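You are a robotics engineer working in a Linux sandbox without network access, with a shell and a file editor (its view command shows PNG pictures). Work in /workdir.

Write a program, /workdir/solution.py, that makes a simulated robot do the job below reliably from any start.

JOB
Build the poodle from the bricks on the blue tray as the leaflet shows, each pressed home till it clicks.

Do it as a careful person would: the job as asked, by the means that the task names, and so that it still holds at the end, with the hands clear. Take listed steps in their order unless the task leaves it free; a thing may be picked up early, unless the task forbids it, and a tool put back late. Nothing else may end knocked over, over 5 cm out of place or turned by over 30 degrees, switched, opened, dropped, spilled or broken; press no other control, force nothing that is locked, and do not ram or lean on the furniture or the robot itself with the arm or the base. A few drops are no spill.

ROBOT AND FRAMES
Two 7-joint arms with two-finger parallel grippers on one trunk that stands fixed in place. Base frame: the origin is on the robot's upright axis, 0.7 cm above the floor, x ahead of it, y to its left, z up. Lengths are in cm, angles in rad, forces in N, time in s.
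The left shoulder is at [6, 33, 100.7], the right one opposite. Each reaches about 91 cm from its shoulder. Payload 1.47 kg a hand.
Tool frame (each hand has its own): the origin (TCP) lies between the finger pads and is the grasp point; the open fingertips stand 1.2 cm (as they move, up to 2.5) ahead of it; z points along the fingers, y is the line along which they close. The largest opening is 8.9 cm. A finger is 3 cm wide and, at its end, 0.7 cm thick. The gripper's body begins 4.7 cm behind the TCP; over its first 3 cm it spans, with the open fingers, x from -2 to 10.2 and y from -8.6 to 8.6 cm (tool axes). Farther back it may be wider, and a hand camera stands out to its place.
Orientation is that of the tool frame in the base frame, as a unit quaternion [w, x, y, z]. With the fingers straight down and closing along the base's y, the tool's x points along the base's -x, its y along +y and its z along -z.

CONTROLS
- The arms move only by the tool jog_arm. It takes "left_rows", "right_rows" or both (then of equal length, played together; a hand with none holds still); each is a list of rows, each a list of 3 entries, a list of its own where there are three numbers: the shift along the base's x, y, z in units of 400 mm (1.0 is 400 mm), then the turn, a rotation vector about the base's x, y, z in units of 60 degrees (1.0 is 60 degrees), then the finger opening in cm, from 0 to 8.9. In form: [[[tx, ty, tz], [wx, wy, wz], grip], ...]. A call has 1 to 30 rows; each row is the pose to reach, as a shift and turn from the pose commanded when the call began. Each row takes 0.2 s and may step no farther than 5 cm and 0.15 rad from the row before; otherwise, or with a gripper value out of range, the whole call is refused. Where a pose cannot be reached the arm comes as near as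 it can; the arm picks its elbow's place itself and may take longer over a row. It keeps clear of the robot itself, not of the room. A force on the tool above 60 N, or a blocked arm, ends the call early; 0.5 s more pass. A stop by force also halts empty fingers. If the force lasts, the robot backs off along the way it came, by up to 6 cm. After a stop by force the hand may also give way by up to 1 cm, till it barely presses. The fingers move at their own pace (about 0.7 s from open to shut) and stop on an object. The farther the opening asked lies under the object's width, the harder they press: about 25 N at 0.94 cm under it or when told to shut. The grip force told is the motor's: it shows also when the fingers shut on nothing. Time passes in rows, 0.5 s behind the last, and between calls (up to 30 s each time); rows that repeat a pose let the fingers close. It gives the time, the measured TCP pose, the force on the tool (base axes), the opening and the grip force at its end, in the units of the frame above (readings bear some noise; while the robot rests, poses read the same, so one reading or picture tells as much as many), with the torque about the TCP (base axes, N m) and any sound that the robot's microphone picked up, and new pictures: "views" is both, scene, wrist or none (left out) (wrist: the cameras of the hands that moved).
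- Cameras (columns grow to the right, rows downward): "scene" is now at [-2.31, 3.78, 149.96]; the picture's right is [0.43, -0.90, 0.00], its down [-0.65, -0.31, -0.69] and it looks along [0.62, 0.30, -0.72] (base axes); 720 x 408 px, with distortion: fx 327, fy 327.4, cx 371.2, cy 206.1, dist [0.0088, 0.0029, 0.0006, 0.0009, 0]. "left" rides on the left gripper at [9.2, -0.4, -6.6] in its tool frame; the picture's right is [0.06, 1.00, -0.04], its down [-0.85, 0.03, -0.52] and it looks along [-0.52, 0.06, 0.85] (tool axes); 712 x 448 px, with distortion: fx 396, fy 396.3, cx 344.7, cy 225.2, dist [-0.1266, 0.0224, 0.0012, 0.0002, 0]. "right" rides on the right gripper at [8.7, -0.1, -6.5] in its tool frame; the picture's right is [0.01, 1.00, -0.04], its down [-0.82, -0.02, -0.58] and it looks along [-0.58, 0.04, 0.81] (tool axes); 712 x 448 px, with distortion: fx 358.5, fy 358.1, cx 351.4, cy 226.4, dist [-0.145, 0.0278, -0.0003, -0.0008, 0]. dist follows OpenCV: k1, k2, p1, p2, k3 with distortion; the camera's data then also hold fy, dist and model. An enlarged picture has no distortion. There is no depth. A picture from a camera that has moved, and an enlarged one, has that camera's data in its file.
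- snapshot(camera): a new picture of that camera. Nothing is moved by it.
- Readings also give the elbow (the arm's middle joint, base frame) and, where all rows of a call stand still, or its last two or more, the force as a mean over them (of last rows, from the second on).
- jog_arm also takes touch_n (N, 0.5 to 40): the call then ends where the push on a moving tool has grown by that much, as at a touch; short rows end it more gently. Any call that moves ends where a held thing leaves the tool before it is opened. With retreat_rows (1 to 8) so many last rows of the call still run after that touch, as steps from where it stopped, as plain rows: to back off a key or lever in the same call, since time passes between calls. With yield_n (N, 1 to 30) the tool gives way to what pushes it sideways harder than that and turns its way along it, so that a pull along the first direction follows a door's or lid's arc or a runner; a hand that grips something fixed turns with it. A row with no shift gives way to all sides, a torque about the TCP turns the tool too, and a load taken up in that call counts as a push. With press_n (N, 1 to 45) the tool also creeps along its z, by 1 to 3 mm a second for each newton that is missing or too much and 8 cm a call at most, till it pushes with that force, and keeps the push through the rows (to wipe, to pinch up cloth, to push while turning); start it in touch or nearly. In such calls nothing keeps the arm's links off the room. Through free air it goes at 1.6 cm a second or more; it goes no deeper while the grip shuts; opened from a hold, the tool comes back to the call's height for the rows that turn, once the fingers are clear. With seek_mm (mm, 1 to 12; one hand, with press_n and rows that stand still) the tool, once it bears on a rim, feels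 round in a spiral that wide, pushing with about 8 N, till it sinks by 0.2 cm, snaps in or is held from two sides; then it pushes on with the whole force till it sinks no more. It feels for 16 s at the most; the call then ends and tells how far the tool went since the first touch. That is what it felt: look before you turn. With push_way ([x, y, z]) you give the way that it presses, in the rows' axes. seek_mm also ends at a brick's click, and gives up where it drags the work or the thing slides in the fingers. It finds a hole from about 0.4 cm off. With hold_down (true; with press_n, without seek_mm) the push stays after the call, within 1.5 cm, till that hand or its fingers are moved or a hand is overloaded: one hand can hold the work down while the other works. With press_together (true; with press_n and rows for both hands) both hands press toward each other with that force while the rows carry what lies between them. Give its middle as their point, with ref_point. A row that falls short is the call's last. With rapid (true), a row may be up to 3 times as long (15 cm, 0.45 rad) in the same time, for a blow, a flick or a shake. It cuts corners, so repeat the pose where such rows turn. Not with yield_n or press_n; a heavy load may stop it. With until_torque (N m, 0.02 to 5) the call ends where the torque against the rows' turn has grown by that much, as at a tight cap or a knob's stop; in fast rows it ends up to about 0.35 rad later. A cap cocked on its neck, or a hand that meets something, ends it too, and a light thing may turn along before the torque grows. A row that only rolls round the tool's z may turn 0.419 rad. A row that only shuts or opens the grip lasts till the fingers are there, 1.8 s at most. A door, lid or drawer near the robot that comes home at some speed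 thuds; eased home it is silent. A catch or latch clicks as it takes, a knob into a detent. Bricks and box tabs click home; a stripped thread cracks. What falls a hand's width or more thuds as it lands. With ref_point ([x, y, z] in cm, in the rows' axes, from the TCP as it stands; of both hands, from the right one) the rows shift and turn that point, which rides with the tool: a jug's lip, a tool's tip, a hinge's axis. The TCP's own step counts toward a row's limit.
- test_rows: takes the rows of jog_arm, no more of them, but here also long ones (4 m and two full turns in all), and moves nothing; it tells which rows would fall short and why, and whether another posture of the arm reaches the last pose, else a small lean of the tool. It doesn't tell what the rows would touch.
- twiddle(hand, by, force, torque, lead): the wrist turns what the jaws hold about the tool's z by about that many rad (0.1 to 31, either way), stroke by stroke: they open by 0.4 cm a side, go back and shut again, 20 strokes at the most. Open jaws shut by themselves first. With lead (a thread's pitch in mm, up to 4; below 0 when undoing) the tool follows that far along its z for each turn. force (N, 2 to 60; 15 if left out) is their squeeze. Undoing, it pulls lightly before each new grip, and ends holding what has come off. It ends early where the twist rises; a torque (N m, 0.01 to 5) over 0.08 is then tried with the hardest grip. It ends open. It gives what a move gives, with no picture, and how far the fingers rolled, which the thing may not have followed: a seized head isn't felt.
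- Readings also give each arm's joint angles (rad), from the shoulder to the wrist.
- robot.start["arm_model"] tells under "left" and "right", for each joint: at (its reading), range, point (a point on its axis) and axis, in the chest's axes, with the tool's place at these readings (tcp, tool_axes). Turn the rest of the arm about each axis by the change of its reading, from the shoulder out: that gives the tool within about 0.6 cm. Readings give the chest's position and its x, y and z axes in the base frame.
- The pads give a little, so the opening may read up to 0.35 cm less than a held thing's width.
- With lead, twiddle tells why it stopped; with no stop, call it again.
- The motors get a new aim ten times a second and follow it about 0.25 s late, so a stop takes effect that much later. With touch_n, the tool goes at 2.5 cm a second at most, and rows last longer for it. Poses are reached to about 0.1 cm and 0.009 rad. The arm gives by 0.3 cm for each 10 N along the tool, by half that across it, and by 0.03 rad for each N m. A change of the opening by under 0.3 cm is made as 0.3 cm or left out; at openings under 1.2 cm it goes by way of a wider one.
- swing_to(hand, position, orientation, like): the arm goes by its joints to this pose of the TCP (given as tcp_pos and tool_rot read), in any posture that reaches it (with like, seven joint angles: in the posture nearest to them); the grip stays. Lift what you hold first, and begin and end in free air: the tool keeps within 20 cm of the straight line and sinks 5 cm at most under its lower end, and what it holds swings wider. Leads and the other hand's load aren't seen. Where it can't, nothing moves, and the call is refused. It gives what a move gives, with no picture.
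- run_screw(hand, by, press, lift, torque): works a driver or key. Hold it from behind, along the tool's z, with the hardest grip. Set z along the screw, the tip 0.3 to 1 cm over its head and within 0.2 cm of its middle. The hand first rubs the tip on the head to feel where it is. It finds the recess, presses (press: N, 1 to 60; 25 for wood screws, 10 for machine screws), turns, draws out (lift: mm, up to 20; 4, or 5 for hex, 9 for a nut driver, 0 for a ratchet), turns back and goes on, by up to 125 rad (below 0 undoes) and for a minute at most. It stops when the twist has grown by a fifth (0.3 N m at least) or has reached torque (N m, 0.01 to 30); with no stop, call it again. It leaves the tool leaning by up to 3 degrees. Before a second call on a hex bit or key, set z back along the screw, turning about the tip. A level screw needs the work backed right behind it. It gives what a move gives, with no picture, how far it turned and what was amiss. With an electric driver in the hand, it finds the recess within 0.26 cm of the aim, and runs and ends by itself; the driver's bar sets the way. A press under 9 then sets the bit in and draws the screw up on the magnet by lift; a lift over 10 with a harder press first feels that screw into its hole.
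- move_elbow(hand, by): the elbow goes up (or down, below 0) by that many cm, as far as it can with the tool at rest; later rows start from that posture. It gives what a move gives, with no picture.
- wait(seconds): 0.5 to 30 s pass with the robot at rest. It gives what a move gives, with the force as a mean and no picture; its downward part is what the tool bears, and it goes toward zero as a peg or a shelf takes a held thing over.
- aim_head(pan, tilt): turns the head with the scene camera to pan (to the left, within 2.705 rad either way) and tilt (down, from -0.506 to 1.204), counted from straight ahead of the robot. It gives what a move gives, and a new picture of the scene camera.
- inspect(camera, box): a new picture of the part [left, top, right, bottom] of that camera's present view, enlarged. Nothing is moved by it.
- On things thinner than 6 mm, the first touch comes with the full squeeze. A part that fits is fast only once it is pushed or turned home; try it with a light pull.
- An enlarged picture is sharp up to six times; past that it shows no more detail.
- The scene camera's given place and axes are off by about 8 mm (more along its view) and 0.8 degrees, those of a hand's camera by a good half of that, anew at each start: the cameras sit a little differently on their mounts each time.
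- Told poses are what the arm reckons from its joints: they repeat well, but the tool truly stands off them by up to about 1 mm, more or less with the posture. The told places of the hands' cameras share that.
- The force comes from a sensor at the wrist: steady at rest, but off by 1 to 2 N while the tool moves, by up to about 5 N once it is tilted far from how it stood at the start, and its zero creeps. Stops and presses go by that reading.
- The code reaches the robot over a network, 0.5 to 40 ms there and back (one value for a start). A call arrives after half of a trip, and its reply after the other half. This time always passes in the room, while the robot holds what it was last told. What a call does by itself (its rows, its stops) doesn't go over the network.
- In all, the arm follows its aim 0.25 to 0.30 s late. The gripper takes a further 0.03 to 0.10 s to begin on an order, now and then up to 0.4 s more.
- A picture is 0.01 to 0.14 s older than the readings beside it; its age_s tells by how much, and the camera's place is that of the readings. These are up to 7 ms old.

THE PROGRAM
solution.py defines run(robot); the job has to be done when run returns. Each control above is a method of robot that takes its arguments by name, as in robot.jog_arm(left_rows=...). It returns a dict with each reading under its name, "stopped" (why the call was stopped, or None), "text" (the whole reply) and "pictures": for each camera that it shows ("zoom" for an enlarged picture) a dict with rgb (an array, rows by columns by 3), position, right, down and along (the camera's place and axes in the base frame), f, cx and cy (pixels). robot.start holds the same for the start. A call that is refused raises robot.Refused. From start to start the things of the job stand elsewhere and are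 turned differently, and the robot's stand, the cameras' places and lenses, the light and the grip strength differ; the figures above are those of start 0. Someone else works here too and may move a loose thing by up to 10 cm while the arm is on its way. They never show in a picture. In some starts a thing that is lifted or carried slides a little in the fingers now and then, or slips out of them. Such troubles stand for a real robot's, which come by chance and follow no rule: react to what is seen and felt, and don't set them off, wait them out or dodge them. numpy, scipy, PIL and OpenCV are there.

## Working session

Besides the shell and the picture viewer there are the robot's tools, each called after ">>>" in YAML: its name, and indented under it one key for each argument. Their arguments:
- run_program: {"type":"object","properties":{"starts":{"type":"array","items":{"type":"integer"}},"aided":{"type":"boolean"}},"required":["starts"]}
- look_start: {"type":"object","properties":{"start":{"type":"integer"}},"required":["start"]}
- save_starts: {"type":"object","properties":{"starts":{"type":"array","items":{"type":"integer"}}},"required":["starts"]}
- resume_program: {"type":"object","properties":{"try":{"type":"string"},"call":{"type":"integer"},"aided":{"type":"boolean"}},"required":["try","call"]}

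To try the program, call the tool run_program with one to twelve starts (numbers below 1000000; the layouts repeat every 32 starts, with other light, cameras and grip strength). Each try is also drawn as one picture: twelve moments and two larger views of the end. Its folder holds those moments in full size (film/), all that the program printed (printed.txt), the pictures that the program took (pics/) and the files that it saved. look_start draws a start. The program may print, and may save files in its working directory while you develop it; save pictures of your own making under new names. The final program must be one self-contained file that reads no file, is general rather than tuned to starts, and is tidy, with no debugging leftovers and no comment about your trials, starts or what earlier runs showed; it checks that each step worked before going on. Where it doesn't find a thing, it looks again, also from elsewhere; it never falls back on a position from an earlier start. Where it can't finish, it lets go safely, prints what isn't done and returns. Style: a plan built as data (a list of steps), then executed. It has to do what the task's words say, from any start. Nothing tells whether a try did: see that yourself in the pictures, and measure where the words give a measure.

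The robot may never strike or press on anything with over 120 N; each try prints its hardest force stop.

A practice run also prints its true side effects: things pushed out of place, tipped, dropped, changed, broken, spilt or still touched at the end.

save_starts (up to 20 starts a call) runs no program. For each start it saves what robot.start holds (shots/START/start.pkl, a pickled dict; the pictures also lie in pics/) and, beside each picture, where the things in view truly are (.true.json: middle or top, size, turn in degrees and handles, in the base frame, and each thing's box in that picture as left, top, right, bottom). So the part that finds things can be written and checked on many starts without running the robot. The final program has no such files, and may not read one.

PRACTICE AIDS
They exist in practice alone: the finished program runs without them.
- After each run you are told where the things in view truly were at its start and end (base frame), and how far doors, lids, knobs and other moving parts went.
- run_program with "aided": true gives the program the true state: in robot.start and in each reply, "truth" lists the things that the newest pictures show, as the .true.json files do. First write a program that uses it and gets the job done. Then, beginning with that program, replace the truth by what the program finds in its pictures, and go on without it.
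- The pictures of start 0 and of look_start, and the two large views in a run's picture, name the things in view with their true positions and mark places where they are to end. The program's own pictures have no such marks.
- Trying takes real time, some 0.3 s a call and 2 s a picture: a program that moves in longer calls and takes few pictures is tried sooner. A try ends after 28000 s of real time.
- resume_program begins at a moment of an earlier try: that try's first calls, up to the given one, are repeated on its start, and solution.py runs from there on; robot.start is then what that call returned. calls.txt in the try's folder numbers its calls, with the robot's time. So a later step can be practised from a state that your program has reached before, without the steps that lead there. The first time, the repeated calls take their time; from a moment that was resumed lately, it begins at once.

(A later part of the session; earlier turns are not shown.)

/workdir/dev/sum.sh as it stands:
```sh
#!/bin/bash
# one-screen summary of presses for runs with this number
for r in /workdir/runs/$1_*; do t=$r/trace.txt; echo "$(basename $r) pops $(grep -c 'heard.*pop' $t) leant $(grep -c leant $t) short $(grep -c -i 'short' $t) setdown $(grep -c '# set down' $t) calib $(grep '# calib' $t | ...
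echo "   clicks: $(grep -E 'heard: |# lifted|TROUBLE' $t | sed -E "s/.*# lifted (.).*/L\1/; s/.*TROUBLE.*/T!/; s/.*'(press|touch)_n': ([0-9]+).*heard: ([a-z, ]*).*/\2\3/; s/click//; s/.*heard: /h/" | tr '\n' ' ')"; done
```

>>> run_program:
  starts: [160,162,164,166,168,170,171,172,175,176,178,179]
  aided: true

```text
start 160: the program ran to its end; ended at 555 s after 394 calls; force stops 0; side effects: none; picture: runs/021_start160/film.png
truly, at the start (base frame, cm): white round brick middle [55.6, 46.9, 90.9], turned -125.0 degrees; white round brick middle [48.9, 8.8, 90.9], turned -25.0 degrees; pink two-by-two brick middle [64.2, 14.4, 90.9], turned 15.0 degrees; pink two-by-two brick middle [55.4, 12.4, 90.9], turned -133.0 degrees; pink two-by-six brick middle [61.5, 25.1, 90.9], turned 175.0 degrees; white two-by-three brick middle [59.7, 38.6, 90.9], turned -109.0 degrees; white round brick middle [46.3, 45.5, 90.9], turned -29.0 degrees; teal two-by-two building plate middle [64.1, 8.8, 90.2], turned 148.0 degrees; pink two-by-three brick middle [62.8, 46.3, 90.9], turned -149.0 degrees; black one-by-two building tile middle [39.0, 45.8, 90.0], turned -59.0 degrees; white round brick middle [41.8, 8.0, 90.9], turned -72.0 degrees; green base plate middle [45.0, 25.8, 90.2], turned -85.0 degrees; blue play tray middle [53.0, 26.7, 89.9], turned -85.0 degrees; red ring middle [61.6, -10.2, 100.2], turned -43.0 degrees; orange ring middle [61.6, -10.2, 98.1], turned -43.0 degrees; yellow ring middle [61.6, -10.2, 95.9], turned -43.0 degrees
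truly, at the end (base frame, cm): white round brick middle [45.1, 24.6, 101.8], turned 5.0 degrees; white round brick middle [44.5, 31.0, 91.5], turned 5.0 degrees; pink two-by-two brick middle [44.5, 31.0, 93.4], turned 5.0 degrees; pink two-by-two brick middle [45.1, 24.6, 93.4], turned -175.0 degrees; pink two-by-six brick middle [44.8, 27.8, 95.4], turned -85.0 degrees; white two-by-three brick middle [45.0, 25.4, 97.3], turned -85.0 degrees; white round brick middle [44.5, 31.0, 97.3], turned -175.0 degrees; teal two-by-two building plate middle [45.1, 24.6, 98.6], turned -175.0 degrees; pink two-by-three brick middle [45.2, 23.8, 99.9], turned -85.0 degrees; black one-by-two building tile middle [45.3, 22.2, 100.9], turned -175.0 degrees; white round brick middle [45.1, 24.6, 91.5], turned 5.0 degrees; green base plate middle [45.0, 26.2, 90.2], turned -85.0 degrees; blue play tray middle [53.0, 26.8, 89.9], turned -85.0 degrees; red ring middle [61.6, -10.2, 100.2], turned -43.0 degrees; orange ring middle [61.6, -10.2, 98.1], turned -43.0 degrees; yellow ring middle [61.6, -10.2, 95.9], turned -43.0 degrees
truly, parts that move: top drawer slides from 0 (shut) to 400 (open) mm: 40.5 at the start, 40.5 to 40.5 on the way, 40.5 at the end
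tail: injected drop
head: injected drop
nose: injected drop
All pieces are pressed home.

start 162: the program ran to its end; ended at 646 s after 455 calls; force stops 0; side effects: none; picture: runs/021_start162/film.png
truly, at the start (base frame, cm): white round brick middle [51.1, 42.1, 91.6], turned -107.0 degrees; white round brick middle [44.1, 5.7, 91.6], turned 147.0 degrees; pink two-by-two brick middle [60.4, 12.3, 91.6], turned -36.0 degrees; pink two-by-two brick middle [50.2, 6.2, 91.6], turned 101.0 degrees; pink two-by-six brick middle [60.9, 21.7, 91.6], turned 53.0 degrees; white two-by-three brick middle [55.9, 35.2, 91.6], turned -148.0 degrees; white round brick middle [43.1, 42.9, 91.6], turned 55.0 degrees; teal two-by-two building plate middle [58.3, 4.6, 90.9], turned -13.0 degrees; pink two-by-three brick middle [59.2, 43.6, 91.6], turned 177.0 degrees; black one-by-two building tile middle [35.2, 42.9, 90.7], turned 90.0 degrees; white round brick middle [36.6, 4.9, 91.6], turned -70.0 degrees; red ring middle [49.7, -14.3, 100.7], turned -114.0 degrees; orange ring middle [49.7, -14.3, 98.6], turned -114.0 degrees; yellow ring middle [49.7, -14.3, 96.5], turned -114.0 degrees; green ring middle [49.7, -14.3, 94.4], turned -114.0 degrees; blue ring middle [49.7, -14.3, 92.3], turned -114.0 degrees
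truly, at the end (base frame, cm): white round brick middle [40.9, 21.2, 92.2], turned -178.0 degrees; white round brick middle [40.7, 27.6, 92.2], turned 2.0 degrees; pink two-by-two brick middle [40.9, 21.2, 94.1], turned -88.0 degrees; pink two-by-two brick middle [40.7, 27.6, 94.1], turned 92.0 degrees; pink two-by-six brick middle [40.8, 24.4, 96.0], turned -88.0 degrees; white two-by-three brick middle [40.9, 22.0, 98.0], turned -88.0 degrees; white round brick middle [40.9, 21.1, 102.4], turned -178.0 degrees; teal two-by-two building plate middle [40.9, 21.2, 99.2], turned 2.0 degrees; pink two-by-three brick middle [40.9, 20.4, 100.5], turned 92.0 degrees; black one-by-two building tile middle [40.9, 18.8, 101.6], turned 2.0 degrees; white round brick middle [40.7, 27.6, 98.0], turned 2.0 degrees; green base plate middle [40.9, 22.8, 90.9], turned -88.0 degrees; red ring middle [49.7, -14.3, 100.7], turned -114.0 degrees; orange ring middle [49.7, -14.3, 98.6], turned -114.0 degrees; yellow ring middle [49.7, -14.3, 96.5], turned -114.0 degrees; blue play tray middle [48.9, 23.2, 90.6], turned -87.0 degrees
truly, parts that move: top drawer slides from 0 (shut) to 400 (open) mm: 26.5 at the start, 26.5 to 26.5 on the way, 26.5 at the end
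hind paw: injected drop
chest: injected drop
topknot: injected drop
All pieces are pressed home.

start 164: the program ran to its end; ended at 573 s after 409 calls; force stops 0; side effects: none; picture: runs/021_start164/film.png
truly, at the start (base frame, cm): white round brick middle [61.7, 48.0, 91.8], turned -156.0 degrees; white round brick middle [57.7, 9.6, 91.8], turned 7.0 degrees; pink two-by-two brick middle [71.8, 17.3, 91.8], turned -93.0 degrees; pink two-by-two brick middle [64.6, 13.0, 91.8], turned 81.0 degrees; pink two-by-six brick middle [71.8, 26.0, 91.8], turned -33.0 degrees; white two-by-three brick middle [71.8, 48.5, 91.8], turned 99.0 degrees; white round brick middle [55.4, 49.8, 91.8], turned 49.0 degrees; teal two-by-two building plate middle [69.9, 10.7, 91.2], turned -137.0 degrees; pink two-by-three brick middle [69.5, 39.9, 91.8], turned -55.0 degrees; black one-by-two building tile middle [49.7, 48.2, 90.9], turned 96.0 degrees; white round brick middle [47.9, 11.7, 91.8], turned -94.0 degrees; green base plate middle [53.4, 27.3, 91.2], turned -91.0 degrees; red ring middle [68.8, -9.4, 100.6], turned -137.0 degrees
truly, at the end (base frame, cm): white round brick middle [53.0, 32.3, 98.2], turned 0.0 degrees; white round brick middle [53.0, 32.3, 92.4], turned 0.0 degrees; pink two-by-two brick middle [53.0, 32.3, 94.4], turned -90.0 degrees; pink two-by-two brick middle [53.0, 25.9, 94.4], turned 90.0 degrees; pink two-by-six brick middle [53.0, 29.1, 96.3], turned -90.0 degrees; white two-by-three brick middle [53.0, 26.7, 98.2], turned -90.0 degrees; white round brick middle [53.0, 25.9, 102.7], turned -180.0 degrees; teal two-by-two building plate middle [53.0, 25.9, 99.5], turned -180.0 degrees; pink two-by-three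 brick middle [53.0, 25.1, 100.8], turned 90.0 degrees; black one-by-two building tile middle [53.0, 23.5, 101.8], turned -180.0 degrees; white round brick middle [53.0, 25.9, 92.4], turned 0.0 degrees; green base plate middle [53.0, 27.5, 91.2], turned -90.0 degrees; blue play tray middle [61.4, 27.3, 90.8], turned -91.0 degrees
truly, parts that move: top drawer slides from 0 (shut) to 400 (open) mm: 0 at the start, 0 to 0 on the way, 0 at the end
hind leg: injected drop
head: injected drop
nose: injected drop
All pieces are pressed home.

start 166: the program ran to its end; ended at 674 s after 474 calls; force stops 0; side effects: none; picture: runs/021_start166/film.png
truly, at the start (base frame, cm): white round brick middle [51.0, 38.8, 91.3], turned 16.0 degrees; white round brick middle [45.9, 2.6, 91.3], turned 172.0 degrees; pink two-by-two brick middle [56.9, 7.1, 91.3], turned -87.0 degrees; pink two-by-two brick middle [51.7, 5.3, 91.3], turned -147.0 degrees; pink two-by-six brick middle [57.8, 20.0, 91.3], turned -75.0 degrees; white two-by-three brick middle [62.0, 27.1, 91.3], turned -60.0 degrees; white round brick middle [46.3, 37.4, 91.3], turned 63.0 degrees; teal two-by-two building plate middle [58.0, -1.6, 90.6], turned 13.0 degrees; pink two-by-three brick middle [60.9, 35.8, 91.3], turned -8.0 degrees; black one-by-two building tile middle [37.8, 40.1, 90.4], turned -91.0 degrees; white round brick middle [37.3, 3.1, 91.3], turned -167.0 degrees; red ring middle [50.8, -24.0, 100.5], turned -88.0 degrees; orange ring middle [50.8, -24.0, 98.4], turned -88.0 degrees; green base plate middle [41.8, 18.7, 90.6], turned -92.0 degrees; yellow ring middle [50.8, -24.0, 96.3], turned -88.0 degrees; blue play tray middle [49.9, 18.6, 90.3],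 turned -92.0 degrees
truly, at the end (base frame, cm): white round brick middle [41.7, 17.2, 102.2], turned -92.0 degrees; white round brick middle [42.0, 23.6, 91.9], turned 178.0 degrees; pink two-by-two brick middle [42.0, 23.6, 93.9], turned -92.0 degrees; pink two-by-two brick middle [41.7, 17.2, 93.9], turned 178.0 degrees; pink two-by-six brick middle [41.9, 20.4, 95.8], turned -92.0 degrees; white two-by-three brick middle [41.8, 18.0, 97.7], turned -92.0 degrees; white round brick middle [42.0, 23.6, 97.7], turned 88.0 degrees; teal two-by-two building plate middle [41.7, 17.2, 99.0], turned -2.0 degrees; pink two-by-three brick middle [41.7, 16.4, 100.3], turned -92.0 degrees; black one-by-two building tile middle [41.6, 14.8, 101.3], turned -2.0 degrees; white round brick middle [41.7, 17.2, 91.9], turned 178.0 degrees; red ring middle [50.8, -24.0, 100.5], turned -88.0 degrees; green base plate middle [41.8, 18.8, 90.6], turned -92.0 degrees; orange ring middle [50.8, -24.0, 98.4], turned -88.0 degrees; yellow ring middle [50.8, -24.0, 96.3], turned -88.0 degrees; blue play tray middle [49.9, 18.6, 90.3], turned -92.0 degrees
truly, parts that move: top drawer slides from 0 (shut) to 400 (open) mm: 42.8 at the start, 42.8 to 42.8 on the way, 42.8 at the end
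hind leg: injected drop
tail: injected drop
tail: the fingertips met something beside the piece
chest: injected drop
All pieces are pressed home.

start 168: the program ran to its end; ended at 718 s after 505 calls; force stops 0; side effects: none; picture: runs/021_start168/film.png
truly, at the start (base frame, cm): white round brick middle [65.0, 32.0, 91.6], turned -9.0 degrees; white round brick middle [50.6, -6.5, 91.6], turned -74.0 degrees; pink two-by-two brick middle [64.1, -4.4, 91.6], turned 137.0 degrees; pink two-by-two brick middle [58.1, -4.5, 91.6], turned 52.0 degrees; pink two-by-six brick middle [65.1, 8.3, 91.6], turned -112.0 degrees; white two-by-three brick middle [71.6, 28.5, 91.6], turned 128.0 degrees; white round brick middle [56.0, 31.5, 91.6], turned -150.0 degrees; teal two-by-two building plate middle [63.2, -11.4, 90.9], turned 105.0 degrees; pink two-by-three brick middle [68.8, 19.5, 91.6], turned -168.0 degrees; black one-by-two building tile middle [49.5, 32.6, 90.7], turned 94.0 degrees; white round brick middle [43.0, -4.0, 91.6], turned 57.0 degrees; toy box middle [56.0, -75.7, 104.8], turned -103.0 degrees; red ring middle [51.7, -29.2, 100.8], turned -56.0 degrees; orange ring middle [51.7, -29.2, 98.7], turned -56.0 degrees; yellow ring middle [51.7, -29.2, 96.6], turned -56.0 degrees; green ring middle [51.7, -29.2, 94.5], turned -56.0 degrees
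truly, at the end (base frame, cm): white round brick middle [49.7, 15.9, 98.0], turned 167.0 degrees; white round brick middle [49.7, 15.8, 92.2], turned -103.0 degrees; pink two-by-two brick middle [48.3, 9.6, 94.1], turned 77.0 degrees; pink two-by-two brick middle [49.7, 15.8, 94.1], turned 77.0 degrees; pink two-by-six brick middle [49.0, 12.7, 96.1], turned -103.0 degrees; white two-by-three brick middle [48.5, 10.4, 98.0], turned -103.0 degrees; white round brick middle [48.3, 9.6, 92.2], turned 167.0 degrees; teal two-by-two building plate middle [48.3, 9.6, 99.3], turned 77.0 degrees; pink two-by-three brick middle [48.1, 8.8, 100.5], turned -103.0 degrees; black one-by-two building tile middle [47.7, 7.3, 101.6], turned 167.0 degrees; white round brick middle [48.3, 9.6, 102.5], turned -103.0 degrees; toy box middle [56.0, -75.7, 104.8], turned -103.0 degrees; red ring middle [51.7, -29.2, 100.8], turned -56.0 degrees; orange ring middle [51.7, -29.2, 98.7], turned -56.0 degrees; green base plate middle [48.7, 11.2, 90.9], turned -103.0 degrees; yellow ring middle [51.7, -29.2, 96.6], turned -56.0 degrees
truly, parts that move: top drawer slides from 0 (shut) to 400 (open) mm: 0 at the start, 0 to 0 on the way, 0 at the end
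hind paw: injected drop
front paw: injected drop
chest: injected drop
All pieces are pressed home.

start 170: the program ran to its end; ended at 558 s after 431 calls; force stops 0; side effects: none; picture: runs/021_start170/film.png
truly, at the start (base frame, cm): white round brick middle [48.3, 42.1, 91.1], turned -121.0 degrees; white round brick middle [44.4, 3.6, 91.1], turned -60.0 degrees; pink two-by-two brick middle [56.7, 11.4, 91.1], turned 65.0 degrees; pink two-by-two brick middle [50.0, 6.1, 91.1], turned -79.0 degrees; pink two-by-six brick middle [57.5, 23.8, 91.1], turned -33.0 degrees; white two-by-three brick middle [55.4, 31.4, 91.1], turned -88.0 degrees; white round brick middle [42.3, 43.1, 91.1], turned -133.0 degrees; teal two-by-two building plate middle [58.4, 0.6, 90.5], turned 17.0 degrees; pink two-by-three brick middle [54.9, 39.9, 91.1], turned 35.0 degrees; black one-by-two building tile middle [33.7, 40.2, 90.3], turned -68.0 degrees; white round brick middle [34.8, 2.5, 91.1], turned -37.0 degrees; green base plate middle [39.3, 19.9, 90.5], turned -88.0 degrees; red ring middle [53.0, -14.5, 100.5], turned -126.0 degrees; orange ring middle [53.0, -14.5, 98.4], turned -126.0 degrees; yellow ring middle [53.0, -14.5, 96.2], turned -126.0 degrees; blue play tray middle [47.3, 20.4, 90.2], turned -88.0 degrees
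truly, at the end (base frame, cm): white round brick middle [38.3, 18.4, 91.8], turned 4.0 degrees; white round brick middle [37.9, 24.8, 91.8], turned -86.0 degrees; pink two-by-two brick middle [38.3, 18.4, 93.7], turned 94.0 degrees; pink two-by-two brick middle [37.9, 24.8, 93.7], turned -86.0 degrees; pink two-by-six brick middle [38.1, 21.6, 95.6], turned -86.0 degrees; white two-by-three brick middle [38.2, 19.2, 97.5], turned -86.0 degrees; white round brick middle [38.3, 18.4, 102.0], turned 4.0 degrees; teal two-by-two building plate middle [38.3, 18.4, 98.8], turned 4.0 degrees; pink two-by-three brick middle [38.3, 17.6, 100.1], turned 94.0 degrees; black one-by-two building tile middle [38.5, 16.0, 101.2], turned 4.0 degrees; white round brick middle [37.9, 24.8, 97.6], turned 4.0 degrees; green base plate middle [38.2, 20.0, 90.5], turned -86.0 degrees; blue play tray middle [47.3, 20.4, 90.2], turned -88.0 degrees; red ring middle [53.0, -14.5, 100.5], turned -126.0 degrees; orange ring middle [53.0, -14.5, 98.4], turned -126.0 degrees; yellow ring middle [53.0, -14.5, 96.2], turned -126.0 degrees
truly, parts that move: top drawer slides from 0 (shut) to 400 (open) mm: 63.7 at the start, 63.7 to 63.7 on the way, 63.7 at the end
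front leg: the pink 2x2 brick is no longer where it was
front leg: injected drop
chest: injected drop
topknot: injected drop
topknot: the white round brick clings to the model
All pieces are pressed home.

start 171: the program ran to its end; ended at 555 s after 398 calls; force stops 0; side effects: none; picture: runs/021_start171/film.png
truly, at the start (base frame, cm): white round brick middle [58.5, 44.7, 90.6], turned -50.0 degrees; white round brick middle [44.5, 6.0, 90.6], turned 124.0 degrees; pink two-by-two brick middle [59.0, 13.2, 90.6], turned -166.0 degrees; pink two-by-two brick middle [53.4, 9.2, 90.6], turned -126.0 degrees; pink two-by-six brick middle [61.9, 20.4, 90.6], turned -9.0 degrees; white two-by-three brick middle [65.4, 33.5, 90.6], turned -179.0 degrees; white round brick middle [52.7, 43.5, 90.6], turned 101.0 degrees; teal two-by-two building plate middle [57.1, 4.6, 90.0], turned -18.0 degrees; pink two-by-three brick middle [64.9, 39.6, 90.6], turned 104.0 degrees; black one-by-two building tile middle [42.8, 45.1, 89.8], turned 106.0 degrees; white round brick middle [38.7, 8.4, 90.6], turned -164.0 degrees; red ring middle [42.7, -13.9, 100.0], turned -54.0 degrees; orange ring middle [42.7, -13.9, 97.8], turned -54.0 degrees; yellow ring middle [42.7, -13.9, 95.7], turned -54.0 degrees; green ring middle [42.7, -13.9, 93.5], turned -54.0 degrees; green base plate middle [44.3, 24.0, 90.0], turned -99.0 degrees
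truly, at the end (base frame, cm): white round brick middle [43.8, 23.0, 101.5], turned 80.0 degrees; white round brick middle [43.8, 23.0, 91.2], turned 81.0 degrees; pink two-by-two brick middle [44.8, 29.3, 93.2], turned 171.0 degrees; pink two-by-two brick middle [43.8, 23.0, 93.2], turned -99.0 degrees; pink two-by-six brick middle [44.3, 26.1, 95.1], turned 81.0 degrees; white two-by-three brick middle [43.9, 23.8, 97.0], turned -100.0 degrees; white round brick middle [44.8, 29.3, 97.0], turned 171.0 degrees; teal two-by-two building plate middle [43.8, 23.0, 98.3], turned -10.0 degrees; pink two-by-three brick middle [43.6, 22.2, 99.6], turned -100.0 degrees; black one-by-two building tile middle [43.4, 20.6, 100.7], turned -9.0 degrees; white round brick middle [44.8, 29.3, 91.2], turned -9.0 degrees; green base plate middle [44.0, 24.5, 90.0], turned -99.0 degrees; red ring middle [42.7, -13.9, 100.0], turned -54.0 degrees; orange ring middle [42.7, -13.9, 97.8], turned -54.0 degrees; blue play tray middle [52.3, 23.0, 89.6], turned -99.0 degrees; yellow ring middle [42.7, -13.9, 95.7], turned -54.0 degrees
truly, parts that move: top drawer slides from 0 (shut) to 400 (open) mm: 0 at the start, 0 to 0 on the way, 0 at the end
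hind paw: injected drop
chest: injected drop
nose: injected drop
nose: the piece does not sit in the fingers as it should
All pieces are pressed home.

start 172: the program ran to its end; ended at 1059 s after 693 calls; force stops 0; side effects: none; picture: runs/021_start172/film.png
truly, at the start (base frame, cm): white round brick middle [65.3, 42.0, 90.7], turned -57.0 degrees; white round brick middle [53.2, 3.1, 90.7], turned -79.0 degrees; pink two-by-two brick middle [67.8, 8.0, 90.7], turned -53.0 degrees; pink two-by-two brick middle [62.0, 1.5, 90.7], turned 43.0 degrees; pink two-by-six brick middle [69.6, 17.5, 90.7], turned -17.0 degrees; white two-by-three brick middle [74.3, 29.8, 90.7], turned 58.0 degrees; white round brick middle [60.5, 39.7, 90.7], turned 99.0 degrees; teal two-by-two building plate middle [69.7, 3.2, 90.1], turned -149.0 degrees; pink two-by-three brick middle [72.6, 38.1, 90.7], turned -120.0 degrees; black one-by-two building tile middle [51.8, 41.4, 89.9], turned -85.0 degrees; white round brick middle [45.6, 5.3, 90.7], turned -80.0 degrees; toy box middle [67.9, -65.6, 104.2], turned -98.0 degrees; green base plate middle [53.7, 20.4, 90.1], turned -98.0 degrees; red ring middle [60.2, -14.8, 99.5], turned -49.0 degrees; orange ring middle [60.2, -14.8, 97.5], turned -49.0 degrees; yellow ring middle [60.2, -14.8, 95.5], turned -49.0 degrees
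truly, at the end (base frame, cm): white round brick middle [54.1, 25.4, 97.1], turned 82.0 degrees; white round brick middle [54.1, 25.4, 91.4], turned -98.0 degrees; pink two-by-two brick middle [53.3, 19.1, 93.3], turned -98.0 degrees; pink two-by-two brick middle [54.1, 25.4, 93.3], turned 82.0 degrees; pink two-by-six brick middle [53.7, 22.3, 95.2], turned 82.0 degrees; white two-by-three brick middle [53.3, 19.9, 97.1], turned 82.0 degrees; white round brick middle [53.3, 19.1, 91.4], turned 172.0 degrees; teal two-by-two building plate middle [53.2, 19.1, 98.4], turned 172.0 degrees; pink two-by-three brick middle [53.1, 18.3, 99.7], turned -98.0 degrees; black one-by-two building tile middle [52.9, 16.7, 100.7], turned -7.0 degrees; white round brick middle [53.2, 19.1, 101.6], turned -8.0 degrees; toy box middle [67.9, -65.6, 104.2], turned -98.0 degrees; green base plate middle [53.5, 20.7, 90.1], turned -98.0 degrees; blue play tray middle [61.7, 19.5, 89.7], turned -98.0 degrees; red ring middle [60.2, -14.8, 99.5], turned -49.0 degrees; orange ring middle [60.2, -14.8, 97.5], turned -49.0 degrees
truly, parts that move: top drawer slides from 0 (shut) to 400 (open) mm: 0 at the start, 0 to 0 on the way, 0 at the end
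hind paw: injected drop
front paw: injected drop
hind leg: the pink 2x2 brick is no longer where it was
body: injected drop
All pieces are pressed home.

start 175: the program ran to its end; ended at 498 s after 366 calls; force stops 0; side effects: none; picture: runs/021_start175/film.png
truly, at the start (base frame, cm): white round brick middle [53.2, 51.9, 90.7], turned 99.0 degrees; white round brick middle [51.4, 11.3, 90.7], turned 73.0 degrees; pink two-by-two brick middle [66.2, 20.4, 90.7], turned 161.0 degrees; pink two-by-two brick middle [58.4, 14.4, 90.7], turned 136.0 degrees; pink two-by-six brick middle [64.8, 28.4, 90.7], turned -50.0 degrees; white two-by-three brick middle [61.4, 40.5, 90.7], turned -65.0 degrees; white round brick middle [45.2, 48.2, 90.7], turned -138.0 degrees; teal two-by-two building plate middle [65.6, 14.6, 90.0], turned -112.0 degrees; pink two-by-three brick middle [62.2, 48.9, 90.7], turned -94.0 degrees; black one-by-two building tile middle [38.4, 46.9, 89.8], turned -87.0 degrees; white round brick middle [45.2, 9.9, 90.7], turned -14.0 degrees; green base plate middle [46.8, 27.4, 90.0], turned -80.0 degrees; blue play tray middle [54.7, 29.0, 89.7], turned -80.0 degrees
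truly, at the end (base frame, cm): white round brick middle [47.0, 26.5, 101.6], turned 9.0 degrees; white round brick middle [46.0, 32.8, 91.3], turned 99.0 degrees; pink two-by-two brick middle [46.0, 32.8, 93.3], turned -171.0 degrees; pink two-by-two brick middle [47.0, 26.5, 93.2], turned 99.0 degrees; pink two-by-six brick middle [46.5, 29.6, 95.2], turned -81.0 degrees; white two-by-three brick middle [46.9, 27.3, 97.1], turned -81.0 degrees; white round brick middle [46.0, 32.8, 97.1], turned 9.0 degrees; teal two-by-two building plate middle [47.0, 26.5, 98.4], turned -81.0 degrees; pink two-by-three brick middle [47.1, 25.7, 99.7], turned -81.0 degrees; black one-by-two building tile middle [47.4, 24.1, 100.7], turned -171.0 degrees; white round brick middle [47.0, 26.5, 91.3], turned 99.0 degrees; green base plate middle [46.8, 28.1, 90.0], turned -81.0 degrees; blue play tray middle [54.7, 29.0, 89.7], turned -80.0 degrees; red ring middle [57.9, -5.8, 99.7], turned -25.0 degrees; orange ring middle [57.9, -5.8, 97.6], turned -25.0 degrees
truly, parts that move: top drawer slides from 0 (shut) to 400 (open) mm: 0 at the start, 0 to 0 on the way, 0 at the end
body: injected drop
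head: injected drop
topknot: injected drop
All pieces are pressed home.

start 176: the program ran to its end; ended at 941 s after 627 calls; force stops 0; side effects: none; picture: runs/021_start176/film.png
truly, at the start (base frame, cm): white round brick middle [41.0, 60.7, 90.9], turned 179.0 degrees; white round brick middle [44.1, 19.8, 90.9], turned -69.0 degrees; pink two-by-two brick middle [54.6, 31.0, 90.9], turned 145.0 degrees; pink two-by-two brick middle [52.3, 25.3, 90.9], turned -7.0 degrees; pink two-by-six brick middle [52.3, 40.2, 90.9], turned -28.0 degrees; white two-by-three brick middle [50.0, 50.9, 90.9], turned -136.0 degrees; white round brick middle [38.1, 55.8, 90.9], turned 117.0 degrees; teal two-by-two building plate middle [59.5, 22.1, 90.3], turned 59.0 degrees; pink two-by-three brick middle [48.8, 59.7, 90.9], turned -18.0 degrees; black one-by-two building tile middle [27.7, 56.2, 90.1], turned -85.0 degrees; white round brick middle [36.3, 17.7, 90.9], turned 88.0 degrees; red ring middle [52.5, 5.2, 100.1], turned -80.0 degrees; orange ring middle [52.5, 5.2, 98.0], turned -80.0 degrees; yellow ring middle [52.5, 5.3, 95.9], turned -80.0 degrees; green ring middle [52.5, 5.3, 93.8], turned -80.0 degrees; blue ring middle [52.5, 5.3, 91.7], turned -80.0 degrees
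truly, at the end (base frame, cm): white round brick middle [37.3, 35.6, 101.8], turned -77.0 degrees; white round brick middle [35.9, 41.8, 91.5], turned 13.0 degrees; pink two-by-two brick middle [37.4, 35.6, 93.5], turned 103.0 degrees; pink two-by-two brick middle [35.9, 41.8, 93.5], turned 13.0 degrees; pink two-by-six brick middle [36.6, 38.7, 95.4], turned -77.0 degrees; white two-by-three brick middle [37.2, 36.4, 97.3], turned -77.0 degrees; white round brick middle [37.4, 35.6, 91.5], turned -167.0 degrees; teal two-by-two building plate middle [37.3, 35.6, 98.6], turned 103.0 degrees; pink two-by-three brick middle [37.5, 34.8, 99.9], turned 103.0 degrees; black one-by-two building tile middle [37.9, 33.3, 100.9], turned 13.0 degrees; white round brick middle [35.9, 41.8, 97.3], turned -77.0 degrees; green base plate middle [37.0, 37.2, 90.3], turned -77.0 degrees; blue play tray middle [45.1, 38.7, 89.9], turned -77.0 degrees; red ring middle [52.5, 5.2, 100.1], turned -80.0 degrees; orange ring middle [52.5, 5.2, 98.0], turned -80.0 degrees
truly, parts that move: top drawer slides from 0 (shut) to 400 (open) mm: 0 at the start, 0 to 0 on the way, 0 at the end
hind paw: injected drop
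tail: the white round brick is no longer where it was
collar: injected drop
nose: injected drop
All pieces are pressed home.

start 178: the program ran to its end; ended at 775 s after 571 calls; force stops 0; side effects: none; picture: runs/021_start178/film.png
truly, at the start (base frame, cm): white round brick middle [57.1, 35.7, 92.5], turned 70.0 degrees; white round brick middle [45.9, -2.3, 92.5], turned 71.0 degrees; pink two-by-two brick middle [61.4, 6.4, 92.5], turned 173.0 degrees; pink two-by-two brick middle [53.9, 1.8, 92.5], turned 39.0 degrees; pink two-by-six brick middle [59.5, 14.7, 92.5], turned -1.0 degrees; white two-by-three brick middle [62.7, 32.2, 92.5], turned -153.0 degrees; white round brick middle [48.5, 38.3, 92.5], turned 80.0 degrees; teal two-by-two building plate middle [61.9, -0.9, 91.9], turned 67.0 degrees; pink two-by-three brick middle [60.9, 25.1, 92.5], turned 1.0 degrees; black one-by-two building tile middle [40.6, 36.0, 91.7], turned -65.0 degrees; white round brick middle [37.2, -1.6, 92.5], turned -168.0 degrees; red ring middle [47.7, -25.8, 101.6], turned -116.0 degrees; orange ring middle [47.7, -25.8, 99.5], turned -116.0 degrees; toy box middle [64.4, -69.2, 106.5], turned -93.0 degrees; yellow ring middle [47.7, -25.8, 97.4], turned -116.0 degrees; green base plate middle [43.9, 15.5, 91.9], turned -94.0 degrees
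truly, at the end (base frame, cm): white round brick middle [43.3, 14.2, 93.2], turned 87.0 degrees; white round brick middle [43.6, 20.6, 93.2], turned 87.0 degrees; pink two-by-two brick middle [43.6, 20.6, 95.1], turned 178.0 degrees; pink two-by-two brick middle [43.3, 14.2, 95.1], turned -3.0 degrees; pink two-by-six brick middle [43.4, 17.4, 97.0], turned 88.0 degrees; white two-by-three brick middle [43.3, 15.0, 98.9], turned 87.0 degrees; white round brick middle [43.5, 20.6, 98.9], turned -93.0 degrees; teal two-by-two building plate middle [43.3, 14.2, 100.2], turned 88.0 degrees; pink two-by-three brick middle [43.2, 13.4, 101.5], turned 88.0 degrees; black one-by-two building tile middle [43.1, 11.8, 102.6], turned -3.0 degrees; white round brick middle [43.2, 14.2, 103.4], turned -93.0 degrees; red ring middle [47.7, -25.8, 101.6], turned -116.0 degrees; orange ring middle [47.7, -25.8, 99.5], turned -116.0 degrees; toy box middle [64.4, -69.2, 106.5], turned -93.0 degrees; yellow ring middle [47.7, -25.8, 97.4], turned -116.0 degrees; green base plate middle [43.4, 15.8, 91.9], turned -93.0 degrees
truly, parts that move: top drawer slides from 0 (shut) to 400 (open) mm: 0 at the start, 0 to 0 on the way, 0 at the end
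front paw: injected drop
hind leg: injected drop
chest: the piece does not go home
head: the pink 2x3 brick is no longer where it was
nose: injected drop
All pieces are pressed home.

start 179: the program ran to its end; ended at 687 s after 496 calls; force stops 0; side effects: none; picture: runs/021_start179/film.png
truly, at the start (base frame, cm): white round brick middle [62.6, 55.4, 92.6], turned 8.0 degrees; white round brick middle [60.4, 15.9, 92.6], turned 51.0 degrees; pink two-by-two brick middle [72.1, 20.6, 92.6], turned 140.0 degrees; pink two-by-two brick middle [68.3, 15.7, 92.6], turned -116.0 degrees; pink two-by-six brick middle [72.7, 35.7, 92.6], turned 90.0 degrees; white two-by-three brick middle [68.7, 54.6, 92.6], turned 128.0 degrees; white round brick middle [55.3, 52.9, 92.6], turned 100.0 degrees; teal two-by-two building plate middle [74.9, 14.6, 91.9], turned 56.0 degrees; pink two-by-three brick middle [73.0, 46.2, 92.6], turned -117.0 degrees; black one-by-two building tile middle [48.4, 52.1, 91.7], turned 98.0 degrees; white round brick middle [53.3, 13.3, 92.6], turned 135.0 degrees; green base plate middle [54.8, 31.9, 91.9], turned -85.0 degrees
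truly, at the end (base frame, cm): white round brick middle [55.2, 29.9, 103.4], turned -176.0 degrees; white round brick middle [54.7, 36.3, 99.0], turned -176.0 degrees; pink two-by-two brick middle [55.2, 29.9, 95.1], turned 94.0 degrees; pink two-by-two brick middle [54.7, 36.3, 95.1], turned -86.0 degrees; pink two-by-six brick middle [54.9, 33.1, 97.0], turned 94.0 degrees; white two-by-three brick middle [55.1, 30.7, 99.0], turned -86.0 degrees; white round brick middle [55.2, 29.9, 93.2], turned -176.0 degrees; teal two-by-two building plate middle [55.2, 29.9, 100.2], turned -176.0 degrees; pink two-by-three brick middle [55.2, 29.1, 101.5], turned -86.0 degrees; black one-by-two building tile middle [55.3, 27.5, 102.6], turned -176.0 degrees; white round brick middle [54.7, 36.3, 93.2], turned 94.0 degrees; green base plate middle [55.1, 31.5, 91.9], turned -86.0 degrees; blue play tray middle [62.8, 32.8, 91.6], turned -85.0 degrees
truly, parts that move: top drawer slides from 0 (shut) to 400 (open) mm: 45.2 at the start, 45.2 to 45.2 on the way, 45.2 at the end
front paw: the white round brick is no longer where it was
front paw: injected drop
front leg: injected drop
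collar: injected drop
All pieces are pressed home.
```

```bash
cd /workdir && cat dev/build.sh && dev/sum.sh 021
```

```text
#!/bin/bash
cd /workdir
if [ "$1" = final ]; then cat dev/p1_vision.py dev/p2_find.py dev/p3_hand.py dev/p4_build.py | grep -v '#DBG$' > solution.py
else cat dev/p1_vision.py dev/p2_find.py dev/p3_hand.py dev/p4_build.py $1 dev/spy.py > solution.py; fi
python3 -c "import solution" && wc -l solution.py
021_start160 pops 0 leant 0 short 16 setdown 2 calib 1.129  maxseat 0.098 minsup held 0.687 model 0.878 above 0.816
   clicks: 13 13 13 13 15 hthud'] T! 13 15 13 hthud'] T! 13 13 hthud'] T! 3 
021_start162 pops 0 leant 0 short 17 setdown 3 calib 1.358  maxseat 0.307 minsup held 0.692 model 0.866 above 0.794
   clicks: T! LF 13 13 13 13 44 13 hthud'] T! 15 13 13 hthud'] T! 13 6 
021_start164 pops 0 leant 0 short 15 setdown 1 calib 0.59  maxseat 0.294 minsup held 0.65 model 0.783 above 0.807
   clicks: 13 13 T! 13 2 44 15 42 LF LF 13 T! LF 13 13 hthud'] T! 6 
021_start166 pops 0 leant 0 short 17 setdown 2 calib 1.625  maxseat 0.075 minsup held 0.709 model 0.85 above 0.828
   clicks: 13 13 T! 13 13 2 hthud'] T! T! 13 hthud'] T! LF 15 LF 13 13 13 6 
021_start168 pops 1 leant 0 short 16 setdown 2 calib 1.834  maxseat 0.275 minsup held 0.656 model 0.871 above 0.732
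   clicks: T! 13 T! LF LF 13 hpop'] 3 13 15 LF 44 13 hthud'] T! LF LF 15 28 13 15 LF 3 
021_start170 pops 0 leant 0 short 14 setdown 0 calib 1.401  maxseat 0.466 minsup held 0.656 model 0.828 above 0.0
   clicks: 28 28 28 T! T! 13 44 13 hthud'] T! 42 13 15 T! LT T! 28 10 
021_start171 pops 0 leant 0 short 16 setdown 2 calib 0.586  maxseat 0.207 minsup held 0 model 0.845 above 0.828
   clicks: T! LF 13 13 13 13 44 13 T! 15 13 13 13 hthud'] T! T! 6 
021_start172 pops 0 leant 0 short 22 setdown 7 calib 0.604  maxseat 0.329 minsup held 0.663 model 0.898 above 0.0
   clicks: T! 13 T! LF 13 T! 15 13 T! LT 44 13 15 LF LF 13 LF LF 28 13 6 
021_start175 pops 0 leant 0 short 15 setdown 1 calib 1.248  maxseat 0.122 minsup held 0.67 model 0.877 above 0.839
   clicks: 13 13 13 13 T! 15 13 15 13 hthud'] T! LF 13 hthud'] T! 13 6 
021_start176 pops 0 leant 0 short 20 setdown 6 calib 1.028  maxseat 0.26 minsup held 0.72 model 0.862 above 0.139
   clicks: T! LF 13 13 13 13 44 T! 13 2 hthud'] T! LF LF LF LF 13 13 13 hthud'] T! 6 
021_start178 pops 0 leant 0 short 17 setdown 2 calib 1.834  maxseat 0.589 minsup held 0.667 model 0.795 above 0.0
   clicks: 13 T! 13 T! LF 13 LF LF LF 13 44 13 LT T! LF 15 LF LF LF 13 T! LF 13 2 T! 6 
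021_start179 pops 0 leant 0 short 15 setdown 1 calib 0.977  maxseat 0.36 minsup held 0.734 model 0.874 above 0.0
   clicks: 28 T! T! 15 28 T! LF 15 44 15 LF LT 42 T! 2 28 28 10 
```

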